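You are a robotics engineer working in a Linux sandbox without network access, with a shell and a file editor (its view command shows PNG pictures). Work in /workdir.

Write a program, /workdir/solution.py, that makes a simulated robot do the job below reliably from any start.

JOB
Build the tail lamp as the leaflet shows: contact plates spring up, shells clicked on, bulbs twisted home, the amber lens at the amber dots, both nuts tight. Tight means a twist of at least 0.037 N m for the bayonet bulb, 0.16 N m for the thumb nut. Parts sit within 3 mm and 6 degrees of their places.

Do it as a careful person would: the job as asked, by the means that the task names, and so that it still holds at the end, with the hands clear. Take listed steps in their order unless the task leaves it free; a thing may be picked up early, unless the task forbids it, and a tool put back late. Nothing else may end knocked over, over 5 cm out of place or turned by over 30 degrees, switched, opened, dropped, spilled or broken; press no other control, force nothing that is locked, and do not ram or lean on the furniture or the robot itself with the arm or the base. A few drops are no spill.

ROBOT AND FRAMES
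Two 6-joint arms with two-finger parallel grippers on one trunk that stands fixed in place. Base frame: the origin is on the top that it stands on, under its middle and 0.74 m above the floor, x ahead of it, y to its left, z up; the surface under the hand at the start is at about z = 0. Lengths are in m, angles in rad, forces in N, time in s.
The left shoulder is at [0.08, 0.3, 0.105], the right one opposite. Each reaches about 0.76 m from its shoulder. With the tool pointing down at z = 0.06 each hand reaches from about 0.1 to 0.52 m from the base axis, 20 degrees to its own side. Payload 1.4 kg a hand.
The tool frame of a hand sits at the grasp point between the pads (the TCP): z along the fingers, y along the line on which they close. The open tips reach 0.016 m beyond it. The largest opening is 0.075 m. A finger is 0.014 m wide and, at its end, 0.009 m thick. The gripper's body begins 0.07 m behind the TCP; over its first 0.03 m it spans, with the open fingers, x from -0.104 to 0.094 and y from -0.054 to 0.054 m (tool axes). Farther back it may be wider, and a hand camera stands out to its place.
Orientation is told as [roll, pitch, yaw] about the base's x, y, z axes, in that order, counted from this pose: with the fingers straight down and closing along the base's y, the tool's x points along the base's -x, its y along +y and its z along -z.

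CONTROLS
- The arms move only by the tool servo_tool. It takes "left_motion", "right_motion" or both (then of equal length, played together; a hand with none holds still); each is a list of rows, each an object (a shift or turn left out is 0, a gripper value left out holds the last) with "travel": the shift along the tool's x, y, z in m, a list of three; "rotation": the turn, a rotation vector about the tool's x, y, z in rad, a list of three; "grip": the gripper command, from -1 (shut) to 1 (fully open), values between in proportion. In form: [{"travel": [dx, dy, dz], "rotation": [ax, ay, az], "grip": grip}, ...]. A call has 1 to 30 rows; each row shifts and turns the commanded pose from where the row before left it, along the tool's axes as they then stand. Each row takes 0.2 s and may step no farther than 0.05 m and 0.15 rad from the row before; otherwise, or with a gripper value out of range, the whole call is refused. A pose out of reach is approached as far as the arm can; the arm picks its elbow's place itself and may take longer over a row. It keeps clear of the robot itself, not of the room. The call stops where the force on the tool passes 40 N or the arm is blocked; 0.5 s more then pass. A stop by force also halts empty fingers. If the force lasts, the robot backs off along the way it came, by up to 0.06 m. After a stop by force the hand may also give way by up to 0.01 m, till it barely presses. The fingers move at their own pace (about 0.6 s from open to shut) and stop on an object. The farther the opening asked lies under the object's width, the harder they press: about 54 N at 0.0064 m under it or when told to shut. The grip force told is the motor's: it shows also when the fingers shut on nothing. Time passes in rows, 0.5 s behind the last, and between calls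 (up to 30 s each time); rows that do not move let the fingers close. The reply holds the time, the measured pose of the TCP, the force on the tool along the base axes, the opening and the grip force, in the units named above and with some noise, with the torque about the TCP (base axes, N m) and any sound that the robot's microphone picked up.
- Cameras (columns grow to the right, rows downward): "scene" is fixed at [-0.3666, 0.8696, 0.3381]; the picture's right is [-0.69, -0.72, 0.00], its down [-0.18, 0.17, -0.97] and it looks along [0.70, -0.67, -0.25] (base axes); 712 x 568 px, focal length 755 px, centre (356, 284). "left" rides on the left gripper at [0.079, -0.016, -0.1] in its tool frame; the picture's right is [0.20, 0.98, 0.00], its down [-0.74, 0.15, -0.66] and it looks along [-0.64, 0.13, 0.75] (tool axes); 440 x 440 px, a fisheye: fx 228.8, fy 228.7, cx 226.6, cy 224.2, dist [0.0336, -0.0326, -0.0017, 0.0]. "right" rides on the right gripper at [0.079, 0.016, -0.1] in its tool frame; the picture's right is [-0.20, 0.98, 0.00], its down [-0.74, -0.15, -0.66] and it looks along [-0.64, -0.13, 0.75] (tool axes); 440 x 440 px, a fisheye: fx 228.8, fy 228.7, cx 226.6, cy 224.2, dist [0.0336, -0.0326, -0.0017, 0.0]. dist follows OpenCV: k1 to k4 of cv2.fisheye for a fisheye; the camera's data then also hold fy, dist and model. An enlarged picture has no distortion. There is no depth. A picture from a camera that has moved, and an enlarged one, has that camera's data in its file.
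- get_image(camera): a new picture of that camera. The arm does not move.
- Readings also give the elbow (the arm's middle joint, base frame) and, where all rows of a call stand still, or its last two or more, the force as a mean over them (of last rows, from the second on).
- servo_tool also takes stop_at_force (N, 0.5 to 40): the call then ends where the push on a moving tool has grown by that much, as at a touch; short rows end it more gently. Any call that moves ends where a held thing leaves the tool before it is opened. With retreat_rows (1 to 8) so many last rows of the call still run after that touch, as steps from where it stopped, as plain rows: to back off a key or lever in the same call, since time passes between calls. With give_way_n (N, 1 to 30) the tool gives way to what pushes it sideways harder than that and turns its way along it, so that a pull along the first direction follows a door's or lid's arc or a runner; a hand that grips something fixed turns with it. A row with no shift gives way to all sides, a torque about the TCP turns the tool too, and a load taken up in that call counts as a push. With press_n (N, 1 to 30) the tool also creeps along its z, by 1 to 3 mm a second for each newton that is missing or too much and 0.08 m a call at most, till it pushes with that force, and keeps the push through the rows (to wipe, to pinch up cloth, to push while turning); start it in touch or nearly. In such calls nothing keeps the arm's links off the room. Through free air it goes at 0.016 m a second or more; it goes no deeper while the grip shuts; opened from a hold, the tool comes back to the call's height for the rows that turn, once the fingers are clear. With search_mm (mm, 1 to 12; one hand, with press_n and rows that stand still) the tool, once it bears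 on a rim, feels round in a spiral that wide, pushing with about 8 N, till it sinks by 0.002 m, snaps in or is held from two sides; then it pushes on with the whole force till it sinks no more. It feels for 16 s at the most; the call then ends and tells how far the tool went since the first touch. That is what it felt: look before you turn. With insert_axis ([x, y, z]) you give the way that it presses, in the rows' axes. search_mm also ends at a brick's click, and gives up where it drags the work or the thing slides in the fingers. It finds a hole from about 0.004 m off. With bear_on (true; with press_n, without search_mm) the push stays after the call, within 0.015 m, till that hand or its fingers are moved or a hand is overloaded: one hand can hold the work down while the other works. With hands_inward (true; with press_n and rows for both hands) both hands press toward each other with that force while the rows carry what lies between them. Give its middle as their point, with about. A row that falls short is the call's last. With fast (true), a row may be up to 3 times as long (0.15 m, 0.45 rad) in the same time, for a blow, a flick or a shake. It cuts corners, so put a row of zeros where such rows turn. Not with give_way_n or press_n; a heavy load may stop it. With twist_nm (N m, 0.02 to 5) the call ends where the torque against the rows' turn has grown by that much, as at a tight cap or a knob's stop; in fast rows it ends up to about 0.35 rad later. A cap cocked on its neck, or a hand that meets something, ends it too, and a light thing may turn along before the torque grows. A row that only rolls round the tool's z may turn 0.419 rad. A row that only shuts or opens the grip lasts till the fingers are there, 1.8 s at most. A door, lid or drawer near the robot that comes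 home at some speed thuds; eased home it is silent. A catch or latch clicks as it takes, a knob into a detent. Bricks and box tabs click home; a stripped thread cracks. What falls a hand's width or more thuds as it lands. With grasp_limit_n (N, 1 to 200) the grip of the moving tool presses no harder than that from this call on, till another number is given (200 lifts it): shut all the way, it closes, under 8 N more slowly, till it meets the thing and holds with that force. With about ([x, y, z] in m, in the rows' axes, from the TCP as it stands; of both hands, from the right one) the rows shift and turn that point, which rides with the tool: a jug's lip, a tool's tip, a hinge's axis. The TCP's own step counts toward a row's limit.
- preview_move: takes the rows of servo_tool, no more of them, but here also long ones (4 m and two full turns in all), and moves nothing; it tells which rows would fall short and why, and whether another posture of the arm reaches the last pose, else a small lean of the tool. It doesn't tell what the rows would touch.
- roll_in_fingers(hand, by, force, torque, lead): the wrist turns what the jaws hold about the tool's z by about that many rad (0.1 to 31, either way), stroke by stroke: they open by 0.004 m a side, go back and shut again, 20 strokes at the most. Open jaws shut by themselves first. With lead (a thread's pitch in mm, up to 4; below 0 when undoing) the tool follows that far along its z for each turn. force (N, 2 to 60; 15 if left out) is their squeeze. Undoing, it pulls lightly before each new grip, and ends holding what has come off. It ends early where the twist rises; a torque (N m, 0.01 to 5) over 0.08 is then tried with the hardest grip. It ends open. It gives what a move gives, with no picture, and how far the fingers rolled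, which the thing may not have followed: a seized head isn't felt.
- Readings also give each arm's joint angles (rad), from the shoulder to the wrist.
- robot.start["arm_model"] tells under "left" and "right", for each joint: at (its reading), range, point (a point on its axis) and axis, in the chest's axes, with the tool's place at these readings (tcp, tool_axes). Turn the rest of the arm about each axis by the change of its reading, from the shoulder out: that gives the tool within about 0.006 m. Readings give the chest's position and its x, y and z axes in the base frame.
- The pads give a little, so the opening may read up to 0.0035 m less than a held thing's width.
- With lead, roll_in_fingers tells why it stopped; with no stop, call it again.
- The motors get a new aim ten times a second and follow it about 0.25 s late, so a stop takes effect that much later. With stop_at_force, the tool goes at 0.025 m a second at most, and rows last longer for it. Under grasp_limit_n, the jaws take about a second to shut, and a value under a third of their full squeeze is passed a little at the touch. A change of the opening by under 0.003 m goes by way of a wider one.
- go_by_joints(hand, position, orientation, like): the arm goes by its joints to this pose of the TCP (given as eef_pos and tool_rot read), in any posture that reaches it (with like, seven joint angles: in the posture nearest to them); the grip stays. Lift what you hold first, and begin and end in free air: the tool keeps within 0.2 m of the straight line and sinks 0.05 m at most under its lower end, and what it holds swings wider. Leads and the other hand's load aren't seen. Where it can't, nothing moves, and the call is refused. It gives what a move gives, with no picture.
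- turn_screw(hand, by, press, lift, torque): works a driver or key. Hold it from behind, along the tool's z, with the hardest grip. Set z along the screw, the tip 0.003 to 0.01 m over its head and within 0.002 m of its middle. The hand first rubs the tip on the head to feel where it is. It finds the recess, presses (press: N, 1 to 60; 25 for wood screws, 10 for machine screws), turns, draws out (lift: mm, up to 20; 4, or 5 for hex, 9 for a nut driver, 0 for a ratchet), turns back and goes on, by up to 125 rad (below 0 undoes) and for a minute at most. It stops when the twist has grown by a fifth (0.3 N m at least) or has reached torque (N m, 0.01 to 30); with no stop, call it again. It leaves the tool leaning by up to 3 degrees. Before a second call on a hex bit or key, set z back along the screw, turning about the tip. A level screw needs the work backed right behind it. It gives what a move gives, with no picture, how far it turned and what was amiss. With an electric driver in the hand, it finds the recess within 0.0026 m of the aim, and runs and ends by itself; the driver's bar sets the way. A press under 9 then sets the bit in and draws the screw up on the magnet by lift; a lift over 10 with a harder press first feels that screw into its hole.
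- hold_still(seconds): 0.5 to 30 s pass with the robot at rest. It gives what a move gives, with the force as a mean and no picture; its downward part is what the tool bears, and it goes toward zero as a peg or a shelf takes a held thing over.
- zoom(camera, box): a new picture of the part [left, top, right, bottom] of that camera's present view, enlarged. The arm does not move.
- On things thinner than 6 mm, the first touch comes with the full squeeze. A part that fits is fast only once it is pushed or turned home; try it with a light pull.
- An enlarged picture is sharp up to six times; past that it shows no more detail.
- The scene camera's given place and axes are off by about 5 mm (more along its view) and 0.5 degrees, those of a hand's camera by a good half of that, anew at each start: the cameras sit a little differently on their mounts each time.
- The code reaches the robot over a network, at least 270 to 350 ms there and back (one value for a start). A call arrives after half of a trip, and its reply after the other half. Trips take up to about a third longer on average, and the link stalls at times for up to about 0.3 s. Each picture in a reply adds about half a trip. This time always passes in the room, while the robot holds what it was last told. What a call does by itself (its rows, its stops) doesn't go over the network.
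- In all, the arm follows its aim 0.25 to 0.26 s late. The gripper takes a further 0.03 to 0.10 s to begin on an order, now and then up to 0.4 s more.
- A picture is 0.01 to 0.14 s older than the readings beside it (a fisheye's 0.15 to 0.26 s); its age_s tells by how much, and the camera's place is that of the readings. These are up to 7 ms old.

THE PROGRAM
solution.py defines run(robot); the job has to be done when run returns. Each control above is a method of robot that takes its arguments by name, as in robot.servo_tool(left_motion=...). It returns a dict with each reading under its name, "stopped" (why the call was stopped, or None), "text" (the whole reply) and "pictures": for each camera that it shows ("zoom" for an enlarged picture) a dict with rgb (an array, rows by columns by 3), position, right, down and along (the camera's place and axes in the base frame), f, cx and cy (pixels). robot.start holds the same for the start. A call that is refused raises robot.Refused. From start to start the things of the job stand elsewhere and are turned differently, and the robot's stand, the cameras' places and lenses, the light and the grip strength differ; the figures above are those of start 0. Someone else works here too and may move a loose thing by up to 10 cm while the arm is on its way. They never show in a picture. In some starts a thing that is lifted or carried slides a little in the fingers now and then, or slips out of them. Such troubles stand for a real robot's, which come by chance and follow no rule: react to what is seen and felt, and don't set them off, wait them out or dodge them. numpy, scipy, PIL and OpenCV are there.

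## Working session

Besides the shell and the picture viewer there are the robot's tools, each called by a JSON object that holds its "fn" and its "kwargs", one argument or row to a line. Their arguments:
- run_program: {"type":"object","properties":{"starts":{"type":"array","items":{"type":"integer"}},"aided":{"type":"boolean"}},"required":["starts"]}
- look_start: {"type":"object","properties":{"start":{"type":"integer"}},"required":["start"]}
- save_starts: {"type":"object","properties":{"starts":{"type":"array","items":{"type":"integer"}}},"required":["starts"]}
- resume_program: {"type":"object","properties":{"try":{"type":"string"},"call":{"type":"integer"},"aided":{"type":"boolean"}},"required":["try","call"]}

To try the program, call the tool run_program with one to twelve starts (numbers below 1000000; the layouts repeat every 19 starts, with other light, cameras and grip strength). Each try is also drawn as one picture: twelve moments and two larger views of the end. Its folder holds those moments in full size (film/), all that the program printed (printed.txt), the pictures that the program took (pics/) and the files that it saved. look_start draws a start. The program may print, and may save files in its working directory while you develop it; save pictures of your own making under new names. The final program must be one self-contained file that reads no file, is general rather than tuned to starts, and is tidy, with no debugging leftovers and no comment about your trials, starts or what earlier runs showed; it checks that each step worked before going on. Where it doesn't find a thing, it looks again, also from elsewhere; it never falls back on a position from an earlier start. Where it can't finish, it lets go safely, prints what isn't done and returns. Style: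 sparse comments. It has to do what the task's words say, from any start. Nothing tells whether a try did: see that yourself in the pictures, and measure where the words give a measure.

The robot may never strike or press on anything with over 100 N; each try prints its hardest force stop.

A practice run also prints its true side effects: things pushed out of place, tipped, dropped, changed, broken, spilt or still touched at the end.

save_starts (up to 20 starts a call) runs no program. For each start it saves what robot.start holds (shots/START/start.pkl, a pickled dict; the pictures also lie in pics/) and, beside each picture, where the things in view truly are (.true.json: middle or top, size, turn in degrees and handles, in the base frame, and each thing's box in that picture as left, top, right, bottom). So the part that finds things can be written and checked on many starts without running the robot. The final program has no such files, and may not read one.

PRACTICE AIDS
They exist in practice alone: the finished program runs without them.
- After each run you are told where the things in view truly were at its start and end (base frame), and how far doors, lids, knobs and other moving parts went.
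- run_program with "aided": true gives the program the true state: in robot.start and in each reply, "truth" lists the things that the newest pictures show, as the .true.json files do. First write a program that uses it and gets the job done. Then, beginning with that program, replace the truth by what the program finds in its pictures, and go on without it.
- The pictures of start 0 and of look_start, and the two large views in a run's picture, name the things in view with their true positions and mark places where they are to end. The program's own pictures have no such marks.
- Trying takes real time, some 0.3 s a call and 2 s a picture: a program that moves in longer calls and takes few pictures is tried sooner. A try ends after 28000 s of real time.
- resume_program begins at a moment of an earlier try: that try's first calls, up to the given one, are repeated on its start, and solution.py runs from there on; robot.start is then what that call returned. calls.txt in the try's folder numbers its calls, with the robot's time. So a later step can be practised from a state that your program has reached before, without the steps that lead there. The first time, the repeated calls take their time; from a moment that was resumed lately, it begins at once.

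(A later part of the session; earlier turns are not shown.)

```bash
cd /workdir; cat src/a_base.py src/b_vision.py src/c_models.py src/d_kinds.py
```

```text
"""Builds the tail lamp: contact plates, shells, bulbs, lenses, bezel and thumb nuts."""
import contextlib
import copy
import itertools
import re
from collections import namedtuple

import cv2
import numpy as np
from scipy.spatial.transform import Rotation

MM = 1e-3
DEG = np.pi / 180
EX, EY, EZ = np.eye(3)
TOOL_DOWN = np.diag([-1.0, 1.0, -1.0])
HANDS = ("left", "right")
OPENING = 0.075


# ---------------------------------------------------------------- geometry

def rot(vector):
    return Rotation.from_rotvec(vector).as_matrix()


def unrot(matrix):
    return Rotation.from_matrix(matrix).as_rotvec()


def norm(v):
    return np.linalg.norm(v, axis=-1)


def unit(v):
    v = np.asarray(v, float)
    return v / (norm(v)[..., None] + 1e-12)


def flat(v):
    return np.asarray(v) * [1.0, 1.0, 0.0]


def angle(a, b):
    return np.arccos(np.clip((unit(a) * unit(b)).sum(-1), -1, 1))


def turn_onto(a, b):
    """The smallest rotation that takes direction a to direction b."""
    axis = np.cross(a, b)
    if norm(axis) < 1e-9:
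        axis = np.cross(a, [0.6, 0.8, 0.0])
    return rot(unit(axis) * angle(a, b))


def steps(reach, step):
    return np.arange(-(reach // step), reach // step + 1) * step


class Pose:
    """Axes and a place; arrays of poses can be composed and indexed."""

    def __init__(self, R=np.eye(3), p=np.zeros(3)):
        self.R, self.p = np.array(R, float), np.array(p, float)

    def __matmul__(self, other):
        return Pose(self.R @ other.R, (self.R @ other.p[..., None])[..., 0] + self.p)

    def __getitem__(self, index):
        return Pose(self.R[index], self.p[index])

    def __call__(self, points):
        return np.asarray(points) @ self.R.T + self.p

    @property
    def inv(self):
        return Pose(self.R.T, -self.R.T @ self.p)

    @property
    def z(self):
        return self.R[..., 2]

    def shifted(self, shift):
        return Pose(self.R, self.p + shift)

    def moved(self, step):
        """Shifted by step[:3] and turned by step[3:] about its own origin, in the parent's axes."""
        return Pose(rot(step[3:]) @ self.R, self.p + step[:3])

    def minus(self, other):
        return np.r_[self.p - other.p, unrot(self.R @ other.R.T)]


def stack(poses):
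    return Pose([pose.R for pose in poses], [pose.p for pose in poses])


def turns(count):
    return stack([Pose(rot(EZ * 2 * np.pi * i / count)) for i in range(count)])


# ---------------------------------------------------------------- pictures

class View:
    """A picture with its camera model; pose is where the camera is believed to be."""

    def __init__(self, picture, pose=None):
        axes = np.column_stack([picture["right"], picture["down"], picture["along"]])
        self.told = Pose(Rotation.from_matrix(axes).as_matrix(), picture["position"])
        self.pose = pose or self.told
        self.rgb = np.asarray(picture["rgb"], np.float32)
        self.size = np.array(self.rgb.shape[1::-1])
        self.f = np.array([picture["f"], picture.get("fy", picture["f"])])
        self.centre = np.array([picture["cx"], picture["cy"]]) - 0.5
        self.dist = picture.get("dist")
        self.smooth = cv2.GaussianBlur(self.rgb, (0, 0), 0.7)
        self.log = np.log(self.smooth + 12)
        self.hidden = np.zeros(self.rgb.shape[:2], np.uint8)
        if self.dist is not None:
            rim = cv2.morphologyEx(np.uint8(self.rgb.max(2) < 3), cv2.MORPH_OPEN, np.ones((5, 5)))
            self.hidden = cv2.dilate(rim, np.ones((9, 9)))

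    def bend(self, t):
        return 1 + np.polyval(np.r_[self.dist[::-1], 0], t * t)

    def pixels(self, points):
        c = (points - self.pose.p) @ self.pose.R
        if self.dist is None:
            return c[..., :2] / np.maximum(c[..., 2:], MM) * self.f + self.centre
        r = norm(c[..., :2]) + 1e-12
        t = np.minimum(np.arctan2(r, c[..., 2]), 1.6)
        return c[..., :2] * (t * self.bend(t) / r)[..., None] * self.f + self.centre

    def rays(self, pixels):
        x = (np.asarray(pixels, float) - self.centre) / self.f
        if self.dist is None:
            return unit(np.concatenate([x, np.ones_like(x[..., :1])], -1)) @ self.pose.R.T
        t = r = norm(x)[..., None]
        for _ in range(10):
            t = np.minimum(r / self.bend(t), 1.6)
        return np.concatenate([unit(x) * np.sin(t), np.cos(t)], -1) @ self.pose.R.T

    def on_plane(self, pixels, z):
        d = self.rays(pixels)
        return self.pose.p + d * (z - self.pose.p[2]) / np.minimum(d[..., 2:], -0.02)

    def scale(self, point):
        """Pixels per metre at a point."""
        return self.f[0] / norm(point - self.pose.p)

    def shows(self, pixels, margin=3):
        inside = ((pixels >= margin) & (pixels < self.size - 1 - margin)).all(-1)
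        u = np.clip(np.round(pixels), 0, self.size - 1).astype(int)
        return inside & (self.hidden[u[..., 1], u[..., 0]] == 0)

    def outline(self, solids):
        """The mask of convex solids, each given by its corners."""
        mask = np.zeros_like(self.hidden)
        for corners in solids:
            u = np.clip(self.pixels(corners), -3000, 3000)
            cv2.fillConvexPoly(mask, cv2.convexHull(np.int32(np.round(u * 8))), 1, shift=3)
        return mask

    def behind(self, solids):
        """This view without the parts of it that the solids cover."""
        view = copy.copy(self)
        if solids:
            grow = 2 * int(self.f[0] / 400 + 2) + 1
            view.hidden = self.hidden | cv2.dilate(self.outline(solids), np.ones((grow, grow)))
        return view


def sample(image, pixels):
    u = np.float32(pixels).reshape(-1, 2)
    rows = np.concatenate([u, np.zeros((-len(u) % 256, 2), np.float32)]).reshape(-1, 256, 2)
    values = cv2.remap(image, rows, None, cv2.INTER_LINEAR, borderMode=cv2.BORDER_REPLICATE)
    return values.reshape(-1, *image.shape[2:])[:len(u)].reshape(*np.shape(pixels)[:-1], *image.shape[2:])


# ---------------------------------------------------------------- fitting edges

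# Sample points of a model's visible edges, their tangents, the direction to the edge's outer side,
# and the change of colour expected from outside to inside (zero where any change will do).
Edges = namedtuple("Edges", "points tangents outward change")
Fit = namedtuple("Fit", "pose share count info")
ANY, DARKER, BLUER, COPPER = np.zeros(3), unit([-1, -1, -1]), unit([-1, 0, 1]), unit([1, 0.55, 0.1])


def edge(points, tangents, outward, change=ANY):
    return Edges(*np.broadcast_arrays(points, tangents, outward, change))


def join(parts):
    return Edges(*map(np.concatenate, zip(*parts)))


def select(edges, keep):
    return Edges(*(x[keep] for x in edges))


def line(a, b, count, outward, change=ANY):
    a, b = np.array(a) * MM, np.array(b) * MM
    return edge(a + (b - a) * (np.arange(count)[:, None] + 0.5) / count, unit(b - a), outward, change)


def spokes(count):
    t = np.arange(count) * 2 * np.pi / count
    return np.column_stack([np.cos(t), np.sin(t), 0 * t])


def circle(centre, radius, count, change=ANY):
    out = spokes(count)
    return edge((np.array(centre) + radius * out) * MM, np.cross(EZ, out), out, change)


def in_picture(view, model, pose):
    """A model's edges as a view shows them: points in space, pixels, outward normals and colour changes."""
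    edges = model.edges(pose.inv(view.pose.p))
    points = pose(edges.points * model.scale)
    u = view.pixels(points)
    along = unit(view.pixels(points + edges.tangents @ pose.R.T * 1e-4) - u)
    normals = along[:, ::-1] * [1, -1]
    side = ((view.pixels(points + edges.outward @ pose.R.T * 1e-4) - u) * normals).sum(1)
    normals *= np.where(side < 0, -1, 1)[:, None]
    keep = view.shows(u)
    return points[keep], u[keep], normals[keep], edges.change[keep]


def contrast(step, change):
    """How well a colour step from outside to inside fits the one expected."""
    grey = step.mean(-1, keepdims=True)
    free = norm(grey + 2.5 * (step - grey)) * 0.6
    return np.where(norm(change) > 0, (step * change).sum(-1), free)


def edge_image(view, model):
    return view.smooth / 80 if model.linear else view.log


def find_edges(view, model, u, normals, change, reach):
    """Along each normal: the offset of the best edge, and its strength (zero where there is none)."""
    s = np.arange(-reach - 1.5, reach + 1.6, 0.5)
    across = u[:, None] + normals[:, None] * s[:, None]
    along = normals[:, None, ::-1] * [1, -1]
    profile = sum(sample(edge_image(view, model), across + k * along) for k in (-1.2, 0, 1.2)) / 3
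    response = contrast(profile[:, :-4] - profile[:, 4:], change[:, None])
    before, here, after, s = response[:, :-2], response[:, 1:-1], response[:, 2:], s[3:-3]
    peaks = np.where((here >= before) & (here > after), np.sqrt(np.clip(here, 0, 0.5)), 0)
    best = np.arange(len(u)), np.argmax(peaks * np.exp(-(s / reach) ** 2), 1)
    a, b, c = before[best], here[best], after[best]
    offset = s[best[1]] + np.clip(0.25 * (a - c) / np.minimum(a - 2 * b + c, -1e-6), -0.3, 0.3)
    return offset, np.where((peaks[best] > 0) & (b > model.faintest), b, 0)


def spread(shift, turn):
    """An information matrix from standard deviations."""
    return np.diag(1 / np.r_[np.broadcast_to(shift, 3), np.broadcast_to(turn, 3)] ** 2)


def fit_edges(views, model, pose, prior, reach=8.0, mean=None):
    """Moves the model onto the views' edges, held to mean (else its first pose) by the information prior."""
    mean, near = mean or pose, max(1.0, model.rough * views[0].scale(pose.p))
    for reach in np.geomspace(max(reach, 2 * near), 2 * near, 7):
        rows, offsets, weights, total = [], [], [], 0
        for view in views:
            points, u, normals, change = in_picture(view, model, pose)
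            if len(u) == 0:
                continue
            offset, strength = find_edges(view, model, u, normals, change, reach)
            slope = np.column_stack([((view.pixels(points + e * 1e-5) - u) * normals).sum(1) for e in np.eye(3)]) * 1e5
            rows.append(np.hstack([slope, np.cross(points - pose.p, slope)]))
            offsets.append(offset)
            weights.append(np.minimum(strength / (3 * model.faintest), 1))
            total += len(u)
        if total < 8:
            return Fit(pose, 0.0, 0, np.zeros((6, 6)))
        J, offset, weight = np.vstack(rows), np.concatenate(offsets), np.concatenate(weights)
        step = np.zeros(6)
        for width in reach * np.array([0.8, 0.5, 0.35, 0.3]):
            w = weight / (1 + ((offset - J @ step) / width) ** 2) ** 2 / (0.75 * reach) ** 2
            info = J.T @ (J * w[:, None])
            step = np.linalg.solve(info + prior, J.T @ (w * offset) - prior @ pose.minus(mean))
        pose = pose.moved(step)
    count = int(((np.abs(offset - J @ step) < near) & (weight > 0)).sum())
    return Fit(pose, count / total, count, info)


def slide_edges(view, model, pose, reach, step=2.0):
    """The shift in the picture (pixels) at which the model's edges match best, and its score."""
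    _, u, normals, change = in_picture(view, model, pose)
    if len(u) < 8:
        return np.zeros(2), 0.0
    grid = steps(reach, step)
    shifts = np.stack(np.meshgrid(grid, grid), -1).reshape(-1, 2)
    shifts = shifts[norm(shifts) <= reach + 0.01]
    every = slice(None, None, len(u) // 120 + 1)
    at, normals, change = u[every] + shifts[:, None], normals[every], change[every]
    image = cv2.GaussianBlur(edge_image(view, model), (0, 0), 0.6 * step)
    along = normals[:, ::-1] * [1, -1]
    across = contrast(sample(image, at - normals * step) - sample(image, at + normals * step), change)
    stray = contrast(sample(image, at - along * step) - sample(image, at + along * step), ANY)
    score = (np.clip(across - stray, -2 * model.faintest, 5 * model.faintest) * view.shows(at)).mean(1)
    best = np.argmax(score)
    return shifts[best], score[best] / (5 * model.faintest)


def locate(view, model, pose, prior, across, deep=0.0, turn=0.0):
    """Searches for the model across and along the line of sight and round its own axis, then fits it."""
    middle = pose(model.middle)
    sight, scale = middle - view.pose.p, view.scale(middle)
    step = max(2.0, across * scale / 16, model.radius * scale / 40)
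    slack = 1.5 * step / (model.radius * scale)
    tries = []
    for depth, spin in itertools.product(steps(deep, slack * norm(sight)), steps(turn, slack)):
        turned = pose @ Pose(rot(EZ * spin))
        shift, score = slide_edges(view, model, turned.shifted(unit(sight) * depth), across * scale, step)
        ray = view.rays(view.pixels(middle) + shift)
        tries.append((score, turned.shifted(ray * (norm(sight) + depth) - sight)))
    starts = [pose] + [start for _, start in sorted(tries, key=lambda t: -t[0])[:2]]
    fits = [fit_edges([view], model, start, prior, 2.5 * step, pose) for start in starts]
    most = max(fit.count / (fit.share + 1e-9) for fit in fits)
    return max(fits, key=lambda fit: fit.share * most + fit.count)


# ---------------------------------------------------------------- the things (sizes in mm)

class Model:
    linear = False
    faintest = 0.035
    rough = 0.0
    scale = 1.0


class Round(Model):
    """A turned part: its outer profile as (radius, height) pairs from the foot up, and the circles that show."""

    def __init__(self, profile, circles, bore=(0, 0), change=ANY, rough=0.0, scale=1.0):
        self.radii, self.heights = np.array(profile, float).T * MM
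        self.radius, self.height = self.radii.max(), self.heights[-1]
        self.middle, self.scale = EZ * self.height / 2, scale
        self.circles, self.bore, self.change, self.rough = circles, np.array(bore) * MM, np.array(change), rough * MM

    def contains(self, points):
        r, z = norm(points[..., :2]), points[..., 2]
        solid = r < np.interp(z, self.heights, self.radii, left=0, right=0) - 0.15 * MM
        return solid & ~((r < self.bore[0] + 0.15 * MM) & (z > self.bore[1]))

    def sides(self, eye):
        r, z = self.radii + self.rough, self.heights
        parts = []
        for r0, z0, r1, z1 in zip(r, z, r[1:], z[1:]):
            if z1 - z0 < 0.2 * MM:
                continue
            slope = (r1 - r0) / (z1 - z0)
            cosine = (r0 + slope * (eye[2] - z0)) / (norm(eye[:2]) + 1e-9)
            if abs(cosine) >= 1:
                continue
            count = int(np.hypot(r1 - r0, z1 - z0) / self.radius * 10) + 1
            for sign in (-1, 1):
                t = np.arctan2(eye[1], eye[0]) + sign * np.arccos(cosine)
                out = np.array([np.cos(t), np.sin(t), 0])
                parts.append(line((out * r0 + EZ * z0) / MM, (out * r1 + EZ * z1) / MM, count, out - slope * EZ))
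        return parts

    def rims(self, eye):
        """The stretches of the profile's corners that lie on the outline."""
        r, z = np.r_[0, self.radii, 0], np.r_[0, self.heights, self.height]
        parts = []
        for i in range(1, len(r) - 1):
            ring = circle((0, 0, z[i] / MM), r[i] / MM, int(20 + 44 * r[i] / self.radius))
            facing = [(((z[k + 1] - z[k]) * ring.outward - (r[k + 1] - r[k]) * EZ) * (eye - ring.points)).sum(1) > 0
                      for k in (i - 1, i)]
            convex = (r[i] - r[i - 1]) * (z[i + 1] - z[i]) > (r[i + 1] - r[i]) * (z[i] - z[i - 1])
            parts.append(select(ring, (facing[0] != facing[1]) & convex))
        return parts

    def edges(self, eye):
        creases = join([circle((0, 0, z), r, int(20 + 44 * r * MM / self.radius)) for r, z in self.circles])
        edges = join([creases] + self.sides(eye) + self.rims(eye))
        reach = np.linspace(0.15, 1, 24)[:, None] ** 2 * np.hypot(2 * self.radius, self.height)
        toward = unit(eye - edges.points)[:, None] * reach
        visible = ~self.contains(edges.points[:, None] + toward).any(1)
        grazing = ~self.contains(edges.points[:, None] - toward).any(1)
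        visible[:len(creases.points)] &= ~grazing[:len(creases.points)]
        away = edges.points - self.middle
        normal = np.cross(edges.tangents, eye - edges.points)
        outward = unit(normal * np.sign((normal * away).sum(1))[:, None])
        return select(Edges(edges.points, edges.tangents, outward, grazing[:, None] * self.change), visible)

    def solids(self):
        rings = [spokes(20) * r + EZ * z for r, z in zip(self.radii, self.heights)]
        return [np.vstack(pair) for pair in zip(rings, rings[1:])]


class Plate(Model):
    """The contact plate: a black disc with copper rivets and an upright T-shaped spring in the plane x = -3."""
    radius, height, middle, scale = 13.25 * MM, 14.2 * MM, EZ * 3 * MM, 0.978
    disc = Round([(12.95, 0), (13.25, 0.5), (13.25, 2.8), (12.4, 3.6)], [(2.5, 3.6)], change=DARKER)
    rivets = np.array([[8.57 * np.cos(a), 8.57 * np.sin(a), 0] for a in np.radians([130, 85, 41, -65, -115])])
    spring = np.array([(-3, k * y, z) for k in (-1, 1) for y, z in ((2.75, 3.6), (14.3, 11.1), (14.3, 14.2))]) * MM

    def hides(self, points, eye):
        """Whether the disc or the spring lies between the points and the eye."""
        a, ray = points / MM, (eye - points) / MM + 1e-9
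        at_spring = a + ray * (-3 - a[:, :1]) / ray[:, :1]
        at_disc = a + ray * (1.8 - a[:, 2:]) / ray[:, 2:]
        y, z = np.abs(at_spring[:, 1]), at_spring[:, 2]
        behind_spring = (a[:, 0] + 3) * np.sign(ray[:, 0]) < -0.6
        behind_disc = (a[:, 2] - 1.8) * np.sign(ray[:, 2]) < -1.9
        return (behind_spring & (z > 3.6) & (z < 14.6) & (y < np.where(z > 10.7, 14.7, 3.1))
                | behind_disc & (norm(at_disc[:, :2]) < 13.5))

    def edges(self, eye):
        rim = self.disc.edges(eye)
        parts = [select(rim, (norm(rim.points[:, :2]) > 10 * MM) & (rim.points[:, 1] < 12.5 * MM))]
        face = np.sign(eye[0] / MM + 3) * np.sign(eye[2] / MM - 12) * 0.35
        parts.append(line((-3 - face, -14.3, 14.2), (-3 - face, 14.3, 14.2), 20, EZ))
        for k in (-1, 1):
            parts += [line((-3 + face, k * 3, 11.1), (-3 + face, k * 14.3, 11.1), 8, -EZ),
                      line((-3, k * 14.3, 11.1), (-3, k * 14.3, 14.2), 4, k * EY),
                      line((-3, k * 2.75, 5), (-3, k * 2.75, 11), 6, k * EY)]
        if eye[2] > 0:
            parts += [circle(self.rivets[0] + EZ * 4.2, 2.35, 20, COPPER), line((-10.8, -2, 3.6), (-10.8, 2, 3.6), 8, -EX, -DARKER)]
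            parts += [circle(centre + EZ * 3.7, 1.95, 20, COPPER) for centre in self.rivets[1:]]
            parts += [line((-10.8, k * 2.75, 3.6), (-5, k * 2.75, 3.6), 8, k * EY, -DARKER) for k in (-1, 1)]
        else:
            parts += [circle(centre - EZ * 0.1, 2.0, 20, COPPER) for centre in self.rivets]
        edges = join(parts)
        return select(edges, ~self.hides(edges.points, eye))

    def solids(self):
        return [np.vstack(self.disc.solids()), self.spring]


def block(low, high):
    """The corners of a box and the middles of its edges and faces."""
    return np.array(list(itertools.product(*np.linspace(low, high, 3).T))) * MM


def rectangle(eye, half, top, bottom, counts, change=ANY):
    """The outline of a slab seen from above: the foot of its near sides and the top of its far ones."""
    sides = []
    for axis, sign in itertools.product((0, 1), (-1, 1)):
        out, along = np.eye(3)[axis] * sign, np.eye(3)[1 - axis] * half[1 - axis]
        middle = out * half[axis] + EZ * (bottom if eye @ out > half[axis] * MM else top)
        sides.append(line(middle - along * 0.95, middle + along * 0.95, counts[axis], out, change))
    return join(sides)


SOCKETS = (66, 0, -66)
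STUDS = (125, -125)


class Lamp(Model):
    """The lamp's back in its blue jig; y runs along it toward the amber dots."""
    radius, middle = 120 * MM, EZ * 10 * MM

    def edges(self, eye):
        jig = rectangle(eye, (51.6, 164.9), 6.2, 2.5, (60, 20), BLUER)
        back = rectangle(eye, (28.55, 140.2), 14.25, 8.9, (90, 20), unit(DARKER - 0.8 * BLUER))
        x, y, z = np.abs(back.points.T) / MM
        free = np.where(x < 28, (z > 10) | (x > 21), np.where(z > 10, (y > 90) & (y < 98) | (abs(y - 33) < 8), y < 92))
        parts = [jig, select(back, free)] + [circle((x, 108, 16), 5.84, 16, COPPER) for x in (-18, 18)]
        parts += [circle((x, y, 8.3), 3.2, 10) for x in (-43, 43) for y in (-156, 156)]
        return join(parts)

    def solids(self):
        return [block((-52, y, 0), (52, y + 55, 23)) for y in range(-165, 165, 55)]


class Bezel(Model):
    radius, height, middle = 100 * MM, 5 * MM, EZ * 2.5 * MM

    def edges(self, eye):
        parts = [rectangle(eye, (28.8, 137.9), 5, 0.2, (70, 16))]
        parts += [circle((0, y, 5), 23.6, 36) for y in SOCKETS] + [circle((0, y, 5), 4.15, 12) for y in STUDS]
        return join(parts)

    def solids(self):
        return [block((-29, y, 0), (29, y + 46, 5)) for y in range(-138, 138, 46)]


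class Fingers(Model):
    """The gripper in its tool frame, at an opening."""
    radius, middle = 40 * MM, np.zeros(3)

    def __init__(self, opening):
        self.half = opening / MM / 2 + min(1.04, opening / MM)

    def edges(self, eye):
        parts = []
        for k in (-1, 1):
            def at(x, y, z):
                return x + 0.2, k * (y + self.half), z + 2.5
            parts += [line(at(6.16, 1.43, 14), at(6.73, 6.53, -15.2), 14, k * EY, DARKER),
                      line(at(6.73, 6.53, -15.2), at(6.96, 11.9, -28.3), 14, k * EY, DARKER),
                      line(at(3.9, 0.8, 16), at(3.9, 1.8, 16), 6, EZ, DARKER),
                      line(at(-4.9, -0.85, 15), at(-38.8, -0.06, -30), 22, -k * EY, DARKER)]
        return join(parts)

    def solids(self):
        levels = [(18.5, -4, 2.2), (-12.5, -27, 6.8), (-27, -39, 12.5), (-48, -64, 26), (-62, -92, 42)]
        parts = [block((-95, y, -100), (9, y + 40, -62)) for y in range(-80, 80, 40)]
        for k in (-1, 1):
            cuts = [np.array([(front, -0.7, z), (back, -0.7, z), (back, 1, z), (front, thick, z), (0, thick, z)])
                    for (z, back, thick), front in zip(levels, (5, 7, 7.2, 8, 8))]
            parts += [(np.vstack(pair) + EY * self.half) * [MM, k * MM, MM] for pair in zip(cuts, cuts[1:])]
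        return parts


SHELL = Round([(18.5, 0), (19, 0.5), (19, 19.75), (17.2, 22.1), (10.5, 22.11), (10.5, 33.7)],
              [(19, 0.5), (19, 19.75), (17.2, 22.1), (10.5, 33.7), (8.05, 32.7)], bore=(9, 20), scale=0.987)
LENS = Round([(26, 0), (26, 6.9), (23.07, 6.91), (22.58, 34), (21.27, 40), (19.95, 45), (17.2, 50), (14.5, 54),
              (10.2, 57.5), (5.7, 60), (0, 61.2)], [(26, 0), (26, 6.9)], scale=1.005)
BULB = Round([(6.3, 0), (7.5, 0.8), (7.5, 17.8), (7.2, 18.3)]
             + [(9.57 * np.cos(t), 27 + 9.57 * np.sin(t)) for t in np.radians([-20, 0, 20, 40, 60, 80, 90])],
             [(7.5, 0.8), (7.5, 17.8)])
NUT = Round([(7.7, 0), (7.7, 3.79), (10.6, 3.8), (11.6, 4.8), (11.6, 15.1)],
            [(3.43, 0), (7.7, 0), (11.6, 4.8), (11.6, 15.1), (3.43, 15.1)], bore=(3.43, 0), rough=0.35)
STUD = Round([(3, 28), (3, 36.5), (2.5, 37)], [(2.5, 37)])
PLATE, BEZEL, LAMP = Plate(), Bezel(), Lamp()


# ---------------------------------------------------------------- the kinds of part and how each is held

# pose: the tool in the part's frame; spins: how many turns about the part's axis give the same grasp.
Grasp = namedtuple("Grasp", "pose width spins cost")


def grasp(contact, lean, depth, width, spins=24, turn=0, cost=0.0):
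    """Closes along the part's y turned by turn, leaning about that line, the contact depth beyond the TCP."""
    R = rot(EZ * turn * DEG) @ rot(-EY * lean * DEG) @ TOOL_DOWN
    pose = Pose(R, (np.array(contact) - R[:, 2] * depth) * MM)
    return Grasp(pose, width * MM, spins, cost + min(abs(lean) / 30, 1.3) ** 2)


def side_grasps(high, low, depth, width, turns=(0, 180)):
    """Grasps all round a toppled part: at height high from its top's side, at low from its foot's."""
    leans = [*range(35, 61, 3), *range(65, 116, 10), *range(120, 146, 3), 160, 180]
    return [grasp((0, 0, high if a < 90 else low), k * a, depth, width, 1, turn)
            for a in leans for k in (-1, 1) for turn in turns]


LEANS = (0, 10, -10, 20, -20, 30, -30, 37, -37, 43)

# places: y along the lamp (mm); shade: its colour; squeeze: N; lying: its tilt (degrees) when it lies on its side.
Kind = namedtuple("Kind", "name model places shade grasps side_grasps squeeze lying fitting twist")
# Heights of its foot: where to look on the way down, at the rim it must pass, where it comes to bear,
# the most that counts as in, and when home; push: N.
Fitting = namedtuple("Fitting", "halts rim bears inside rest push")
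# least and most: how far it may take to turn home; torque: what counts as tight; pitch: m a turn.
Twist = namedtuple("Twist", "least most torque pitch")


def fitting(halts, heights, push):
    return Fitting(np.array(halts) * MM, *np.array(heights) * MM, push)


CONTACT = Kind("contact plate", PLATE, SOCKETS, "dark",
               [grasp((-3, 0, 12.5 + abs(a) / 14), a, 9, 0.7, 1, turn) for a in LEANS for turn in (90, 270)]
               + [grasp((-3, 0, 12.5), a, 10, 28.6, 1, turn, 3.0) for a in LEANS[:7] for turn in (0, 180)],
               side_grasps(1.8, 1.8, 11.5, 26.5, (0, 90, 180, 270)), 200, None, fitting([36], (22.5, 20, 21, 20), 4), None)
SOCKET = Kind("socket shell", SHELL, SOCKETS, "slate", [grasp((0, 0, 15 + abs(a) / 15), a, 9, 38) for a in LEANS],
              side_grasps(15, 8, 9, 38), 200, 90, fitting([48], (34.5, 16, 19, 16), 10), None)
LIGHT = Kind("bulb", BULB, SOCKETS, "brass", [grasp((0, 0, 27), a, 9, 19) for a in LEANS], side_grasps(27, 27, 11.5, 19),
             16, 85.5, fitting([63], (50, 36.5, 39.5, 34.5), 4), Twist(70 * DEG, 330 * DEG, 0.07, 8 * MM))
AMBER, RED, WHITE = (Kind(name + " lens", LENS, (y,), name, [grasp((0, 0, 25), a, 4, 45.5) for a in LEANS],
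                          side_grasps(25, 25, 6, 45.5), 25, 97, fitting([80], (39, 16, 18, 16), 4), None)
                     for name, y in zip(("amber", "red", "white"), SOCKETS))
FRAME = Kind("bezel", BEZEL, (0,), "grey",
             [grasp((0, y, 2.5), a, 10 - abs(a) / 15, 58, 2, 90, (y / 18) ** 2) for a in LEANS for y in (0, 33, -33, 66, -66)],
             [], 200, None, fitting([88, 70], (53, 23, 25.5, 23), 2), None)
THUMB = Kind("thumb nut", NUT, STUDS, "brass", [grasp((0, 0, 10.5 + abs(a) / 15), a, 10, 23.6) for a in LEANS],
             side_grasps(12, 7, 11.5, 23.6), 35, 90, fitting([56], (38, 34, 36, 28), 4),
             Twist(1000 * DEG, 4000 * DEG, 0.18, 1 * MM))
KINDS = (CONTACT, SOCKET, LIGHT, AMBER, RED, WHITE, FRAME, THUMB)


def resting(model, R):
    """The model turned by R, on the table with its middle over the origin."""
    return Pose(R, -flat(R @ model.middle) - EZ * (np.vstack(model.solids()) @ R[2]).min())


class Thing:
    """A part on the table or in the lamp. It is sure once it has been recognised from close by."""

    def __init__(self, kind, pose, votes=0.0):
        self.kind, self.pose, self.votes = kind, pose, votes
        self.seat, self.sure, self.firm, self.tried, self.setbacks = None, False, True, [], 0

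    @property
    def model(self):
        return self.kind.model

    @property
    def middle(self):
        return self.pose(self.model.middle)

    @property
    def points(self):
        return self.pose(np.vstack(self.model.solids()))

    @property
    def top(self):
        return self.points[:, 2].max()

    @property
    def upright(self):
        return angle(self.pose.z, EZ) < 45 * DEG
```

```bash
cd /workdir; cat src/e_kin.py src/f_belief.py src/g_arm.py
```

```text
# ---------------------------------------------------------------- kinematics

class Linkage:
    """Closed-form kinematics. Joints: swing, shoulder, elbow, wrist pitch, wrist side, roll."""

    def __init__(self, model, chest):
        used = [i for i, (low, high) in enumerate(model["range"]) if high > low]
        points, axes = np.array(model["point"])[used] + chest, np.array(model["axis"])[used]
        tool = Pose(np.array(model["tool_axes"]).T, np.array(model["tcp"]) + chest)
        wrist = points[5] + axes[5] * ((points[4] - points[5]) @ axes[5])
        self.base = flat(points[0])
        self.shoulder = np.array([norm(flat(points[1]) - self.base), points[1][2]])
        self.lengths = norm(np.diff([*points[1:4], wrist], axis=0))
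        self.wrist = tool.inv(wrist)
        zero = self.joints(tool.R, tool.p) - np.array(model["at"])[used]
        self.limits = np.array(model["range"])[used] + zero[:, None]
        self.limits[[0, 4, 5]] = np.outer(np.minimum(np.ptp(self.limits[[0, 4, 5]], axis=1) / 2, 2.5), [-1, 1])

    def joints(self, R, p):
        """Joint angles for tool poses (arrays of them too); not a number where out of reach."""
        w = p + R @ self.wrist - self.base
        swing = np.arctan2(w[..., 1], w[..., 0])
        out = unit(flat(w))
        across, z = np.cross(EZ, out), R[..., 2]
        side = np.arcsin(np.clip((z * across).sum(-1), -1, 1))
        pitch = np.pi - np.arctan2((z * out).sum(-1), -z[..., 2])
        roll = np.arctan2((R[..., 0] * across).sum(-1), (R[..., 1] * across).sum(-1))
        upper, fore, hand = self.lengths
        r = norm(flat(w)) - hand * np.sin(pitch) - self.shoulder[0]
        h = w[..., 2] - hand * np.cos(pitch) - self.shoulder[1]
        cosine = (r * r + h * h - upper ** 2 - fore ** 2) / (2 * upper * fore)
        elbow = np.arccos(np.where(np.abs(cosine) < 1, cosine, np.nan))
        shoulder = np.arctan2(r, h) - np.arctan2(fore * np.sin(elbow), upper + fore * np.cos(elbow))
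        return np.stack([swing, shoulder, elbow, pitch - shoulder - elbow, side, roll], -1)

    def chain(self, q):
        """Tool axes and place, and a point on and the axis of each joint."""
        q = np.asarray(q)[..., None]
        out = np.cos(q[..., 0, :]) * EX + np.sin(q[..., 0, :]) * EY
        across = np.cross(EZ, out)
        points = [self.base + 0 * out, self.base + out * self.shoulder[0] + EZ * self.shoulder[1]]
        for i, length in enumerate(self.lengths):
            pitch = q[..., 1:i + 2, :].sum(-2)
            link = out * np.sin(pitch) + EZ * np.cos(pitch)
            points.append(points[-1] + length * link)
        side, roll = q[..., 4, :], q[..., 5, :]
        x, z = np.cross(across, link), link * np.cos(side) + across * np.sin(side)
        y = np.cross(z, x)
        R = np.stack([x * np.cos(roll) + y * np.sin(roll), y * np.cos(roll) - x * np.sin(roll), z], -1)
        axes = np.stack([EZ + 0 * out, across, across, across, -x, z], -2)
        return R, points[-1] - R @ self.wrist, np.stack(points + points[-1:], -2), axes

    def pose(self, q):
        return Pose(*self.chain(q)[:2])

    def jacobian(self, q):
        _, p, points, axes = self.chain(q)
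        return np.vstack([np.cross(axes, p - points).T, axes.T])

    def margin(self, q):
        """How far (rad) the joints are from their ends and the elbow from straight."""
        room = np.minimum(q - self.limits[:, 0], self.limits[:, 1] - q).min(-1)
        return np.nan_to_num(np.minimum(room, (q[..., 2] - 0.3) / 2), nan=-9.0)


# ---------------------------------------------------------------- calibration

class Calibration:
    """A Kalman filter over the lamp's place and each arm's errors, fed by what the hand cameras see."""
    ARM = dict(offset=[2.2 * DEG] * 6, gain=[0.004] * 6, sag=[0.5 * DEG] * 3, base=[1.5 * MM, 1.5 * MM, 0.7 * MM],
               mount=[3.5 * MM] * 3 + [0.3 * DEG] * 3, play=np.array([0.1, 0.1, 0.1, 0.2, 0.2, 0.25]) * DEG,
               drift=[0.15 * DEG] * 6, flex=[0.3 * MM] * 3 + [0.05 * DEG] * 3)

    def __init__(self, links, mounts):
        self.links, self.mounts = links, mounts
        sigma, self.slots = [0.05, 0.05, 0.3], {}
        for hand, (name, values) in itertools.product(HANDS, self.ARM.items()):
            self.slots[hand, name] = np.arange(len(values)) + len(sigma)
            sigma += list(values)
        self.sigma = np.array(sigma)
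        self.x, self.P = np.zeros(len(sigma)), np.diag(self.sigma ** 2)

    def joint_errors(self, hand, q, x):
        part = {name: x[self.slots[hand, name]] for name in self.ARM}
        _, tip, points, _ = self.links[hand].chain(q)
        out = norm(flat(np.concatenate([points[..., 1:4, :], tip[..., None, :]], -2) - points[..., :1, :]))
        levers = (out[..., 3:] - out[..., :3]) / [0.3, 0.3, 0.15] - [1, 0.8, 0.3]
        errors = part["offset"] + part["play"] + part["drift"] + part["gain"] * (q - [0, 0.3, 1.6, 1.1, 0, 0])
        errors[..., 1:4] += part["sag"] * levers
        return errors

    def tool(self, hand, q, x=None):
        """The true pose of a tool whose joints read q."""
        x = self.x if x is None else x
        pose = self.links[hand].pose(q + self.joint_errors(hand, q, x))
        return pose.shifted(x[self.slots[hand, "base"]]).moved(x[self.slots[hand, "flex"]])

    def joints(self, hand, R, p):
        """The joint readings that put a tool at true poses."""
        flex = self.x[self.slots[hand, "flex"]]
        true = self.links[hand].joints(rot(-flex[3:]) @ R, p - self.x[self.slots[hand, "base"]] - flex[:3])
        return true - self.joint_errors(hand, true - self.joint_errors(hand, true, self.x), self.x)

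    def mount(self, hand, x=None):
        return self.mounts[hand].moved((self.x if x is None else x)[self.slots[hand, "mount"]])

    def camera(self, hand, q, x=None):
        return self.tool(hand, q, x) @ self.mount(hand, x)

    def lamp(self, x=None):
        x = self.x if x is None else x
        return Pose(rot(EZ * x[2]), flat(x[:3]))

    def forget(self, hand, travel):
        """Lets the errors that depend on posture and load fade as the joints travel."""
        for name, keep in (("play", np.exp(-travel / (2 * DEG))), ("drift", np.exp(-travel.max() / (40 * DEG))),
                           ("flex", np.exp(-travel.max() / (5 * DEG)))):
            i = self.slots[hand, name]
            keep = np.minimum(np.broadcast_to(keep, len(i)), 0.97)
            self.x[i] *= keep
            self.P[i] *= keep[:, None]
            self.P[:, i] *= keep
            self.P[i, i] += (1 - keep ** 2) * self.sigma[i] ** 2

    def slopes(self, hand, q, thing):
        """How a thing's pose, a function of the state, would seem to move in the hand's camera."""
        camera, pose = self.camera(hand, q), thing(self.x)
        H = np.zeros((6, len(self.x)))
        for i in np.concatenate([range(3)] + [self.slots[hand, name] for name in self.ARM]):
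            x = self.x + 1e-6 * (np.arange(len(self.x)) == i)
            H[:, i] = (camera @ self.camera(hand, q, x).inv @ thing(x)).minus(pose) * 1e6
        return H

    def doubt(self, H):
        return H @ self.P @ H.T + np.linalg.inv(spread(0.15 * MM, 0.05 * DEG))

    def absorb(self, H, change, info):
        """Takes in a fit that moved by change from its prior doubt(H) on the information info."""
        prior = np.linalg.inv(self.doubt(H))
        gain = self.P @ H.T @ prior
        self.x += gain @ change
        self.P -= gain @ (self.doubt(H) - np.linalg.inv(prior + info)) @ gain.T


# ---------------------------------------------------------------- one arm

class Failed(Exception):
    """A step that did not work out."""


# How far each joint trails its command, and how far a pressing hand creeps in a row for each newton.
FRICTION = np.radians([0.05, 0.17, 0.17, 0.4, 0.48, 0.5])
CREEP = 0.3 * MM


def hull(opening):
    """Points on the fingers, the gripper's body and its camera, in the tool frame."""
    tip = np.array([(7, 0, 16), (7, 9, 16), (-7, 9, 16), (-7, 0, 16)])
    root = np.array([(7, 0, -62), (7, 40, -62), (-45, 24, -62), (-90, 4, -62)])
    finger = np.vstack([tip, np.linspace(tip, root, 7)[1:, 1:].reshape(-1, 3)]) * MM + EY * opening / 2
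    camera = np.vstack([block((60, 0, -130), (100, 22, -102)), np.array([(88, 0, -92), (88, 22, -92)]) * MM])
    side = np.vstack([finger, block((-100, 0, -100), (9, 54, -70)), camera])
    return np.vstack([side, side * [1, -1, 1]])


def between(a, b, count):
    step = b.minus(a)
    return [a.moved(step * (i + 1) / count) for i in range(count)]


def read_pose(reply, hand):
    return Pose(Rotation.from_euler("xyz", reply[hand + "_tool_rot"]).as_matrix() @ TOOL_DOWN, reply[hand + "_eef_pos"])


class Arm:
    """Moves and looks in true coordinates. read and aim are the tool's pose as the motors tell it and are told it;
    lead is how far the aim has lately had to lie beyond the reading."""

    def __init__(self, cell, hand, start):
        self.cell, self.hand, self.belief = cell, hand, cell.belief
        self.link = self.belief.links[hand]
        self.read = self.aim = read_pose(start, hand)
        self.lead, self.heading = np.zeros(6), 0.0
        self.q = self.link.joints(self.read.R, self.read.p)
        self.lens = View(start["pictures"][hand])
        self.held = self.grasp = self.table = None
        self.parked = False
        self.update(start)

    def update(self, reply):
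        if self.hand + "_eef_pos" in reply:
            self.opening, self.angles = reply[self.hand + "_grip_width"], list(reply[self.hand + "_joint angles"])
            self.is_at(read_pose(reply, self.hand))

    def is_at(self, read):
        q = self.link.joints(read.R, read.p)
        if np.isfinite(q).all():
            if np.abs(q - self.q).max() > 0.1 * DEG:
                self.belief.forget(self.hand, np.abs(q - self.q))
            self.read, self.q = read, q

    @property
    def tool(self):
        return self.belief.tool(self.hand, self.q)

    def joints(self, R, p):
        return self.belief.joints(self.hand, R, p)

    def as_read(self, pose):
        q = self.joints(pose.R, pose.p)
        if not np.isfinite(q).all():
            raise Failed("a pose is out of reach")
        return self.link.pose(q)

    def body(self):
        """Points on the gripper and on what it holds, in the tool frame."""
        load = [self.grasp(solid) for solid in self.held.model.solids()] if self.held else []
        return np.vstack([hull(self.opening)] + [points[::3] for points in load])

    # Moving

    def play(self, aims, grip=None, **options):
        """Commands a series of poses as read; tells whether a twist or a search ended the move."""
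        rows = []
        for a, b in zip([self.aim] + aims, aims):
            step = a.inv @ b
            parts = [a] + between(a, b, int(max(norm(step.p) / 0.049, norm(unrot(step.R)) / 0.148)) + 1)
            moves = [c.inv @ d for c, d in zip(parts, parts[1:])]
            rows += [{"travel": move.p.round(7).tolist(), "rotation": unrot(move.R).round(7).tolist()} for move in moves]
        if grip is not None:
            rows[0]["grip"] = float(np.clip(2 * grip / OPENING - 1, -1, 1))
        for i in range(0, len(rows), 30):
            reply = self.cell.call("servo_tool", **{self.hand + "_motion": rows[i:i + 30]}, **options)
            if reply["stopped"] or "out of reach" in reply["text"]:
                self.relax()
                if re.search("twist|torque|it sank|held from two|drag|slid", reply["stopped"] or ""):
                    return True
                miss = aims[-1].minus(self.read)
                if reply["stopped"] or norm(miss[:3]) > 4 * MM or norm(miss[3:]) > 3 * DEG:
                    raise Failed(f"the {self.hand} hand did not get where it was sent")
                return False
        self.aim = aims[-1]
        if "press_n" in options:
            self.relax()
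        return False

    def relax(self):
        """Makes the present pose the commanded one, which takes the push off what the hand touches."""
        self.aim = self.read
        orientation = Rotation.from_matrix(self.read.R @ TOOL_DOWN).as_euler("xyz").tolist()
        with contextlib.suppress(Failed):
            self.cell.call("go_by_joints", hand=self.hand, position=self.read.p.tolist(), orientation=orientation,
                           like=self.angles)

    def grip(self, opening, **options):
        self.play([self.aim], opening, **options)

    def steer(self, path, grip=None, free=True, **options):
        """Along joint angles from the present ones on, each joint led by as much as its friction holds it back."""
        if not np.isfinite(path).all():
            raise Failed("a pose is out of reach")
        path = np.clip(path, self.link.limits[:, 0] + 1.3 * DEG, self.link.limits[:, 1] - 1.3 * DEG)
        padded = np.vstack([path[0], path, path[-1]])
        way = np.tanh((padded[3:] - padded[:-3]) / (0.08 * DEG))
        aims = [self.link.pose(q).moved(self.lead) for q in path[1:] + FRICTION * way]
        ended = self.play(aims + aims[-1:] * 2, grip, **options)
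        if free:
            most = np.repeat([3.5 * MM, 0.7 * DEG], 3)
            self.lead = np.clip(self.lead + 0.6 * np.clip(self.link.pose(path[-1]).minus(self.read), -most, most), -most, most)
        return ended

    def trace(self, poses, **options):
        poses = stack(poses)
        return self.steer(np.vstack([self.q, self.joints(poses.R, poses.p)]), **options)

    def line(self, *goals, step=0.012, **options):
        """Straight from pose to pose."""
        poses = [self.tool]
        for goal in goals:
            change = goal.minus(poses[-1])
            poses += between(poses[-1], goal, int(max(norm(change[:3]) / step, norm(change[3:]) / (8 * step))) + 1)
        self.trace(poses[1:], **options)

    def settle(self, goal, within=0.8 * MM, tries=3):
        """Down to a pose, and down to it anew while the tool ends up beside it."""
        for again in range(tries):
            self.line(*[goal.shifted(EZ * 4 * MM)] * (again > 0), goal, step=3 * MM)
            if norm(goal.minus(self.tool)[:2]) < within:
                return

    def pushing(self, force):
        """The options of a move that keeps pushing straight down."""
        down = unit(self.as_read(self.tool.shifted(-EZ * 0.01)).p - self.read.p)
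        return dict(press_n=force, insert_axis=(down @ self.aim.R).tolist())

    def press(self, force, depth=0.0, sway=0.0):
        """Creeps down by up to depth till the hand bears on something, swaying to and fro along ever new lines."""
        count = 5 + int(depth / (CREEP * force))
        beat = np.arange(1, 1 + (count + 3) // 4 * 4) * np.pi / 4
        self.heading += 2.0
        lines = self.heading + beat // np.pi * 0.8
        shifts = sway * np.sin(beat)[:, None] * np.c_[np.cos(lines), np.sin(lines), 0 * lines]
        self.play([self.aim.shifted(shift) for shift in shifts], **self.pushing(force))

    def seek(self, force, radius):
        """Feels round for the hole under what the hand holds."""
        self.play([self.aim] * 20, search_mm=radius, **self.pushing(force))

    def raised(self, pose, height, body):
        """Joints that hold the body above a height over this pose, leaning outward as far as the wrist needs."""
        across = np.cross(EZ, unit(flat(pose.p - self.link.base)))
        R = rot(-across * np.arange(0, 75, 1.5)[:, None] * DEG) @ pose.R
        lowest = (R[:, 2] @ body.T).min(1) + pose.p[2]
        q = self.joints(R, pose.p + EZ * np.maximum(height - lowest, 0)[:, None])
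        margin = self.link.margin(q)
        return q[np.argmax(np.minimum(margin, 2 * DEG))]

    def route(self, goal, height, body, drawn_in):
        """Joints that climb to a height, draw the arm in, swing it round, stretch it out and come down."""
        def climb(pose):
            lowest = pose(body)[:, 2].min()
            return [self.raised(pose, h, body) for h in np.r_[np.arange(lowest, height, 0.012), height]]
        up, down = climb(self.tool), climb(goal)
        corners = np.array([up[-1], up[-1], down[-1], down[-1]])
        corners[1:3, 1:4] += drawn_in * (np.radians([0, 95, 85]) - corners[1:3, 1:4])
        over = np.vstack([np.linspace(a, b, int(np.nan_to_num(np.abs(b - a).max()) / (2.5 * DEG)) + 3)
                          for a, b in zip(corners, corners[1:])])
        return np.array(up + [self.raised(self.belief.tool(self.hand, q), height, body) for q in over] + down[::-1])

    def travel(self, goal, grip=None):
        """Up, over and down to a pose, on the lowest way that clears everything."""
        body, room, routes = self.body(), self.cell.room(self.held), []
        for drawn_in, height in itertools.product((0, 0.5, 1), (0.075, 0.1, 0.13, 0.17)):
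            path = self.route(goal, height, body, drawn_in)
            if np.isfinite(path).all():
                points = np.array([self.belief.tool(self.hand, q)(body) for q in path])
                gaps = np.minimum(room.gaps(points).min(1), room.wrist_gaps(self.link, path))
                way = np.r_[0, np.cumsum(norm(np.diff(points[:, 0], axis=0)))]
                wanted = np.minimum(np.minimum(gaps[0] + 0.1 * way, gaps[-1] + 0.1 * (way[-1] - way)), 0.015)
                if gaps.min() > min(gaps[0], gaps[-1], 0) - 3 * MM:
                    routes.append(((gaps - wanted).min() - 0.003 * way[-1], path))
                    if (gaps - wanted).min() > -3 * MM:
                        break
        if not routes:
            raise Failed("there is no clear way to a pose")
        self.follow(max(routes, key=lambda route: route[0])[1], grip)

    def follow(self, path, grip=None):
        poses = [self.link.pose(q) for q in path]
        moves = np.array([b.minus(a) for a, b in zip(poses, poses[1:])])
        pace = 0.03 if self.held else 0.04
        rows = np.r_[0, np.cumsum(np.maximum(norm(moves[:, :3]) / pace, norm(moves[:, 3:]) / 0.135) + 1e-6)]
        count = int(rows[-1]) + 3
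        marks = np.cumsum(np.minimum(np.minimum(np.arange(count), np.arange(count)[::-1]) + 1, 2))
        at = marks / marks[-1] * rows[-1]
        self.steer(np.vstack([self.q, np.column_stack([np.interp(at, rows, joint) for joint in path.T])]), grip)

    # Looking

    def view(self, picture):
        view = View(picture)
        self.is_at(view.told @ self.belief.mounts[self.hand].inv)
        view.q, view.hand, view.opening = self.q, self.hand, self.opening
        view.pose = self.belief.camera(self.hand, self.q)
        return view

    def look(self):
        return self.view(self.cell.call("get_image", camera=self.hand)["pictures"][self.hand])

    def zoom(self, points, margin=8 * MM):
        self.lens.pose = self.belief.camera(self.hand, self.q)
        u = self.lens.pixels(points)
        half = max(np.ptp(u, axis=0).max() / 2 + margin * self.lens.scale(points.mean(0)), self.lens.size[0] / 12)
        half = min(half, self.lens.size.min() / 2)
        middle = np.clip((u.min(0) + u.max(0)) / 2, half, self.lens.size - half)
        box = np.round(np.r_[middle - half, middle + half]).astype(int).tolist()
        return self.view(self.cell.call("zoom", camera=self.hand, box=box)["pictures"]["zoom"])

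    def unblocked(self, view, but=None):
        """A view from where the camera is now believed to be, without the gripper and the things other than but."""
        tool = self.belief.tool(self.hand, view.q)
        view.pose = tool @ self.belief.mount(self.hand)
        solids = [tool(solid) for solid in Fingers(view.opening).solids()]
        for thing in self.cell.things:
            pose = tool @ self.grasp if thing is self.held else thing.pose
            nearer = but is None or norm(pose.p - view.pose.p) < norm(but.pose.p - view.pose.p) - 0.02
            if thing.sure and thing is not but and nearer:
                solids += [pose(solid) for solid in thing.model.solids()]
        return view.behind(solids)

    def calibrate(self, view, model, thing, least):
        """Fits a thing whose pose follows from the filter's state, and lets the filter learn from it."""
        H = self.belief.slopes(self.hand, view.q, thing)
        pose, doubt = thing(self.belief.x), self.belief.doubt(H)
        sigma = np.sqrt(np.diag(doubt))
        fit = locate(view, model, pose, np.linalg.inv(doubt), np.clip(3.5 * sigma[:3].max(), 4 * MM, 0.07),
                     2 * sigma[2], min(2.5 * sigma[5], 10 * DEG))
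        good = fit.share > 0.55 and fit.count > least
        if good:
            self.belief.absorb(H, fit.pose.minus(pose), fit.info)
        return good

    def sight_lamp(self, view=None, least=25):
        return self.calibrate(self.unblocked(view or self.look()), LAMP, self.belief.lamp, least)

    def sight_fingers(self, view):
        view.pose = self.belief.camera(self.hand, view.q)
        return self.calibrate(view, Fingers(view.opening), lambda x: self.belief.tool(self.hand, view.q, x), 70)
```

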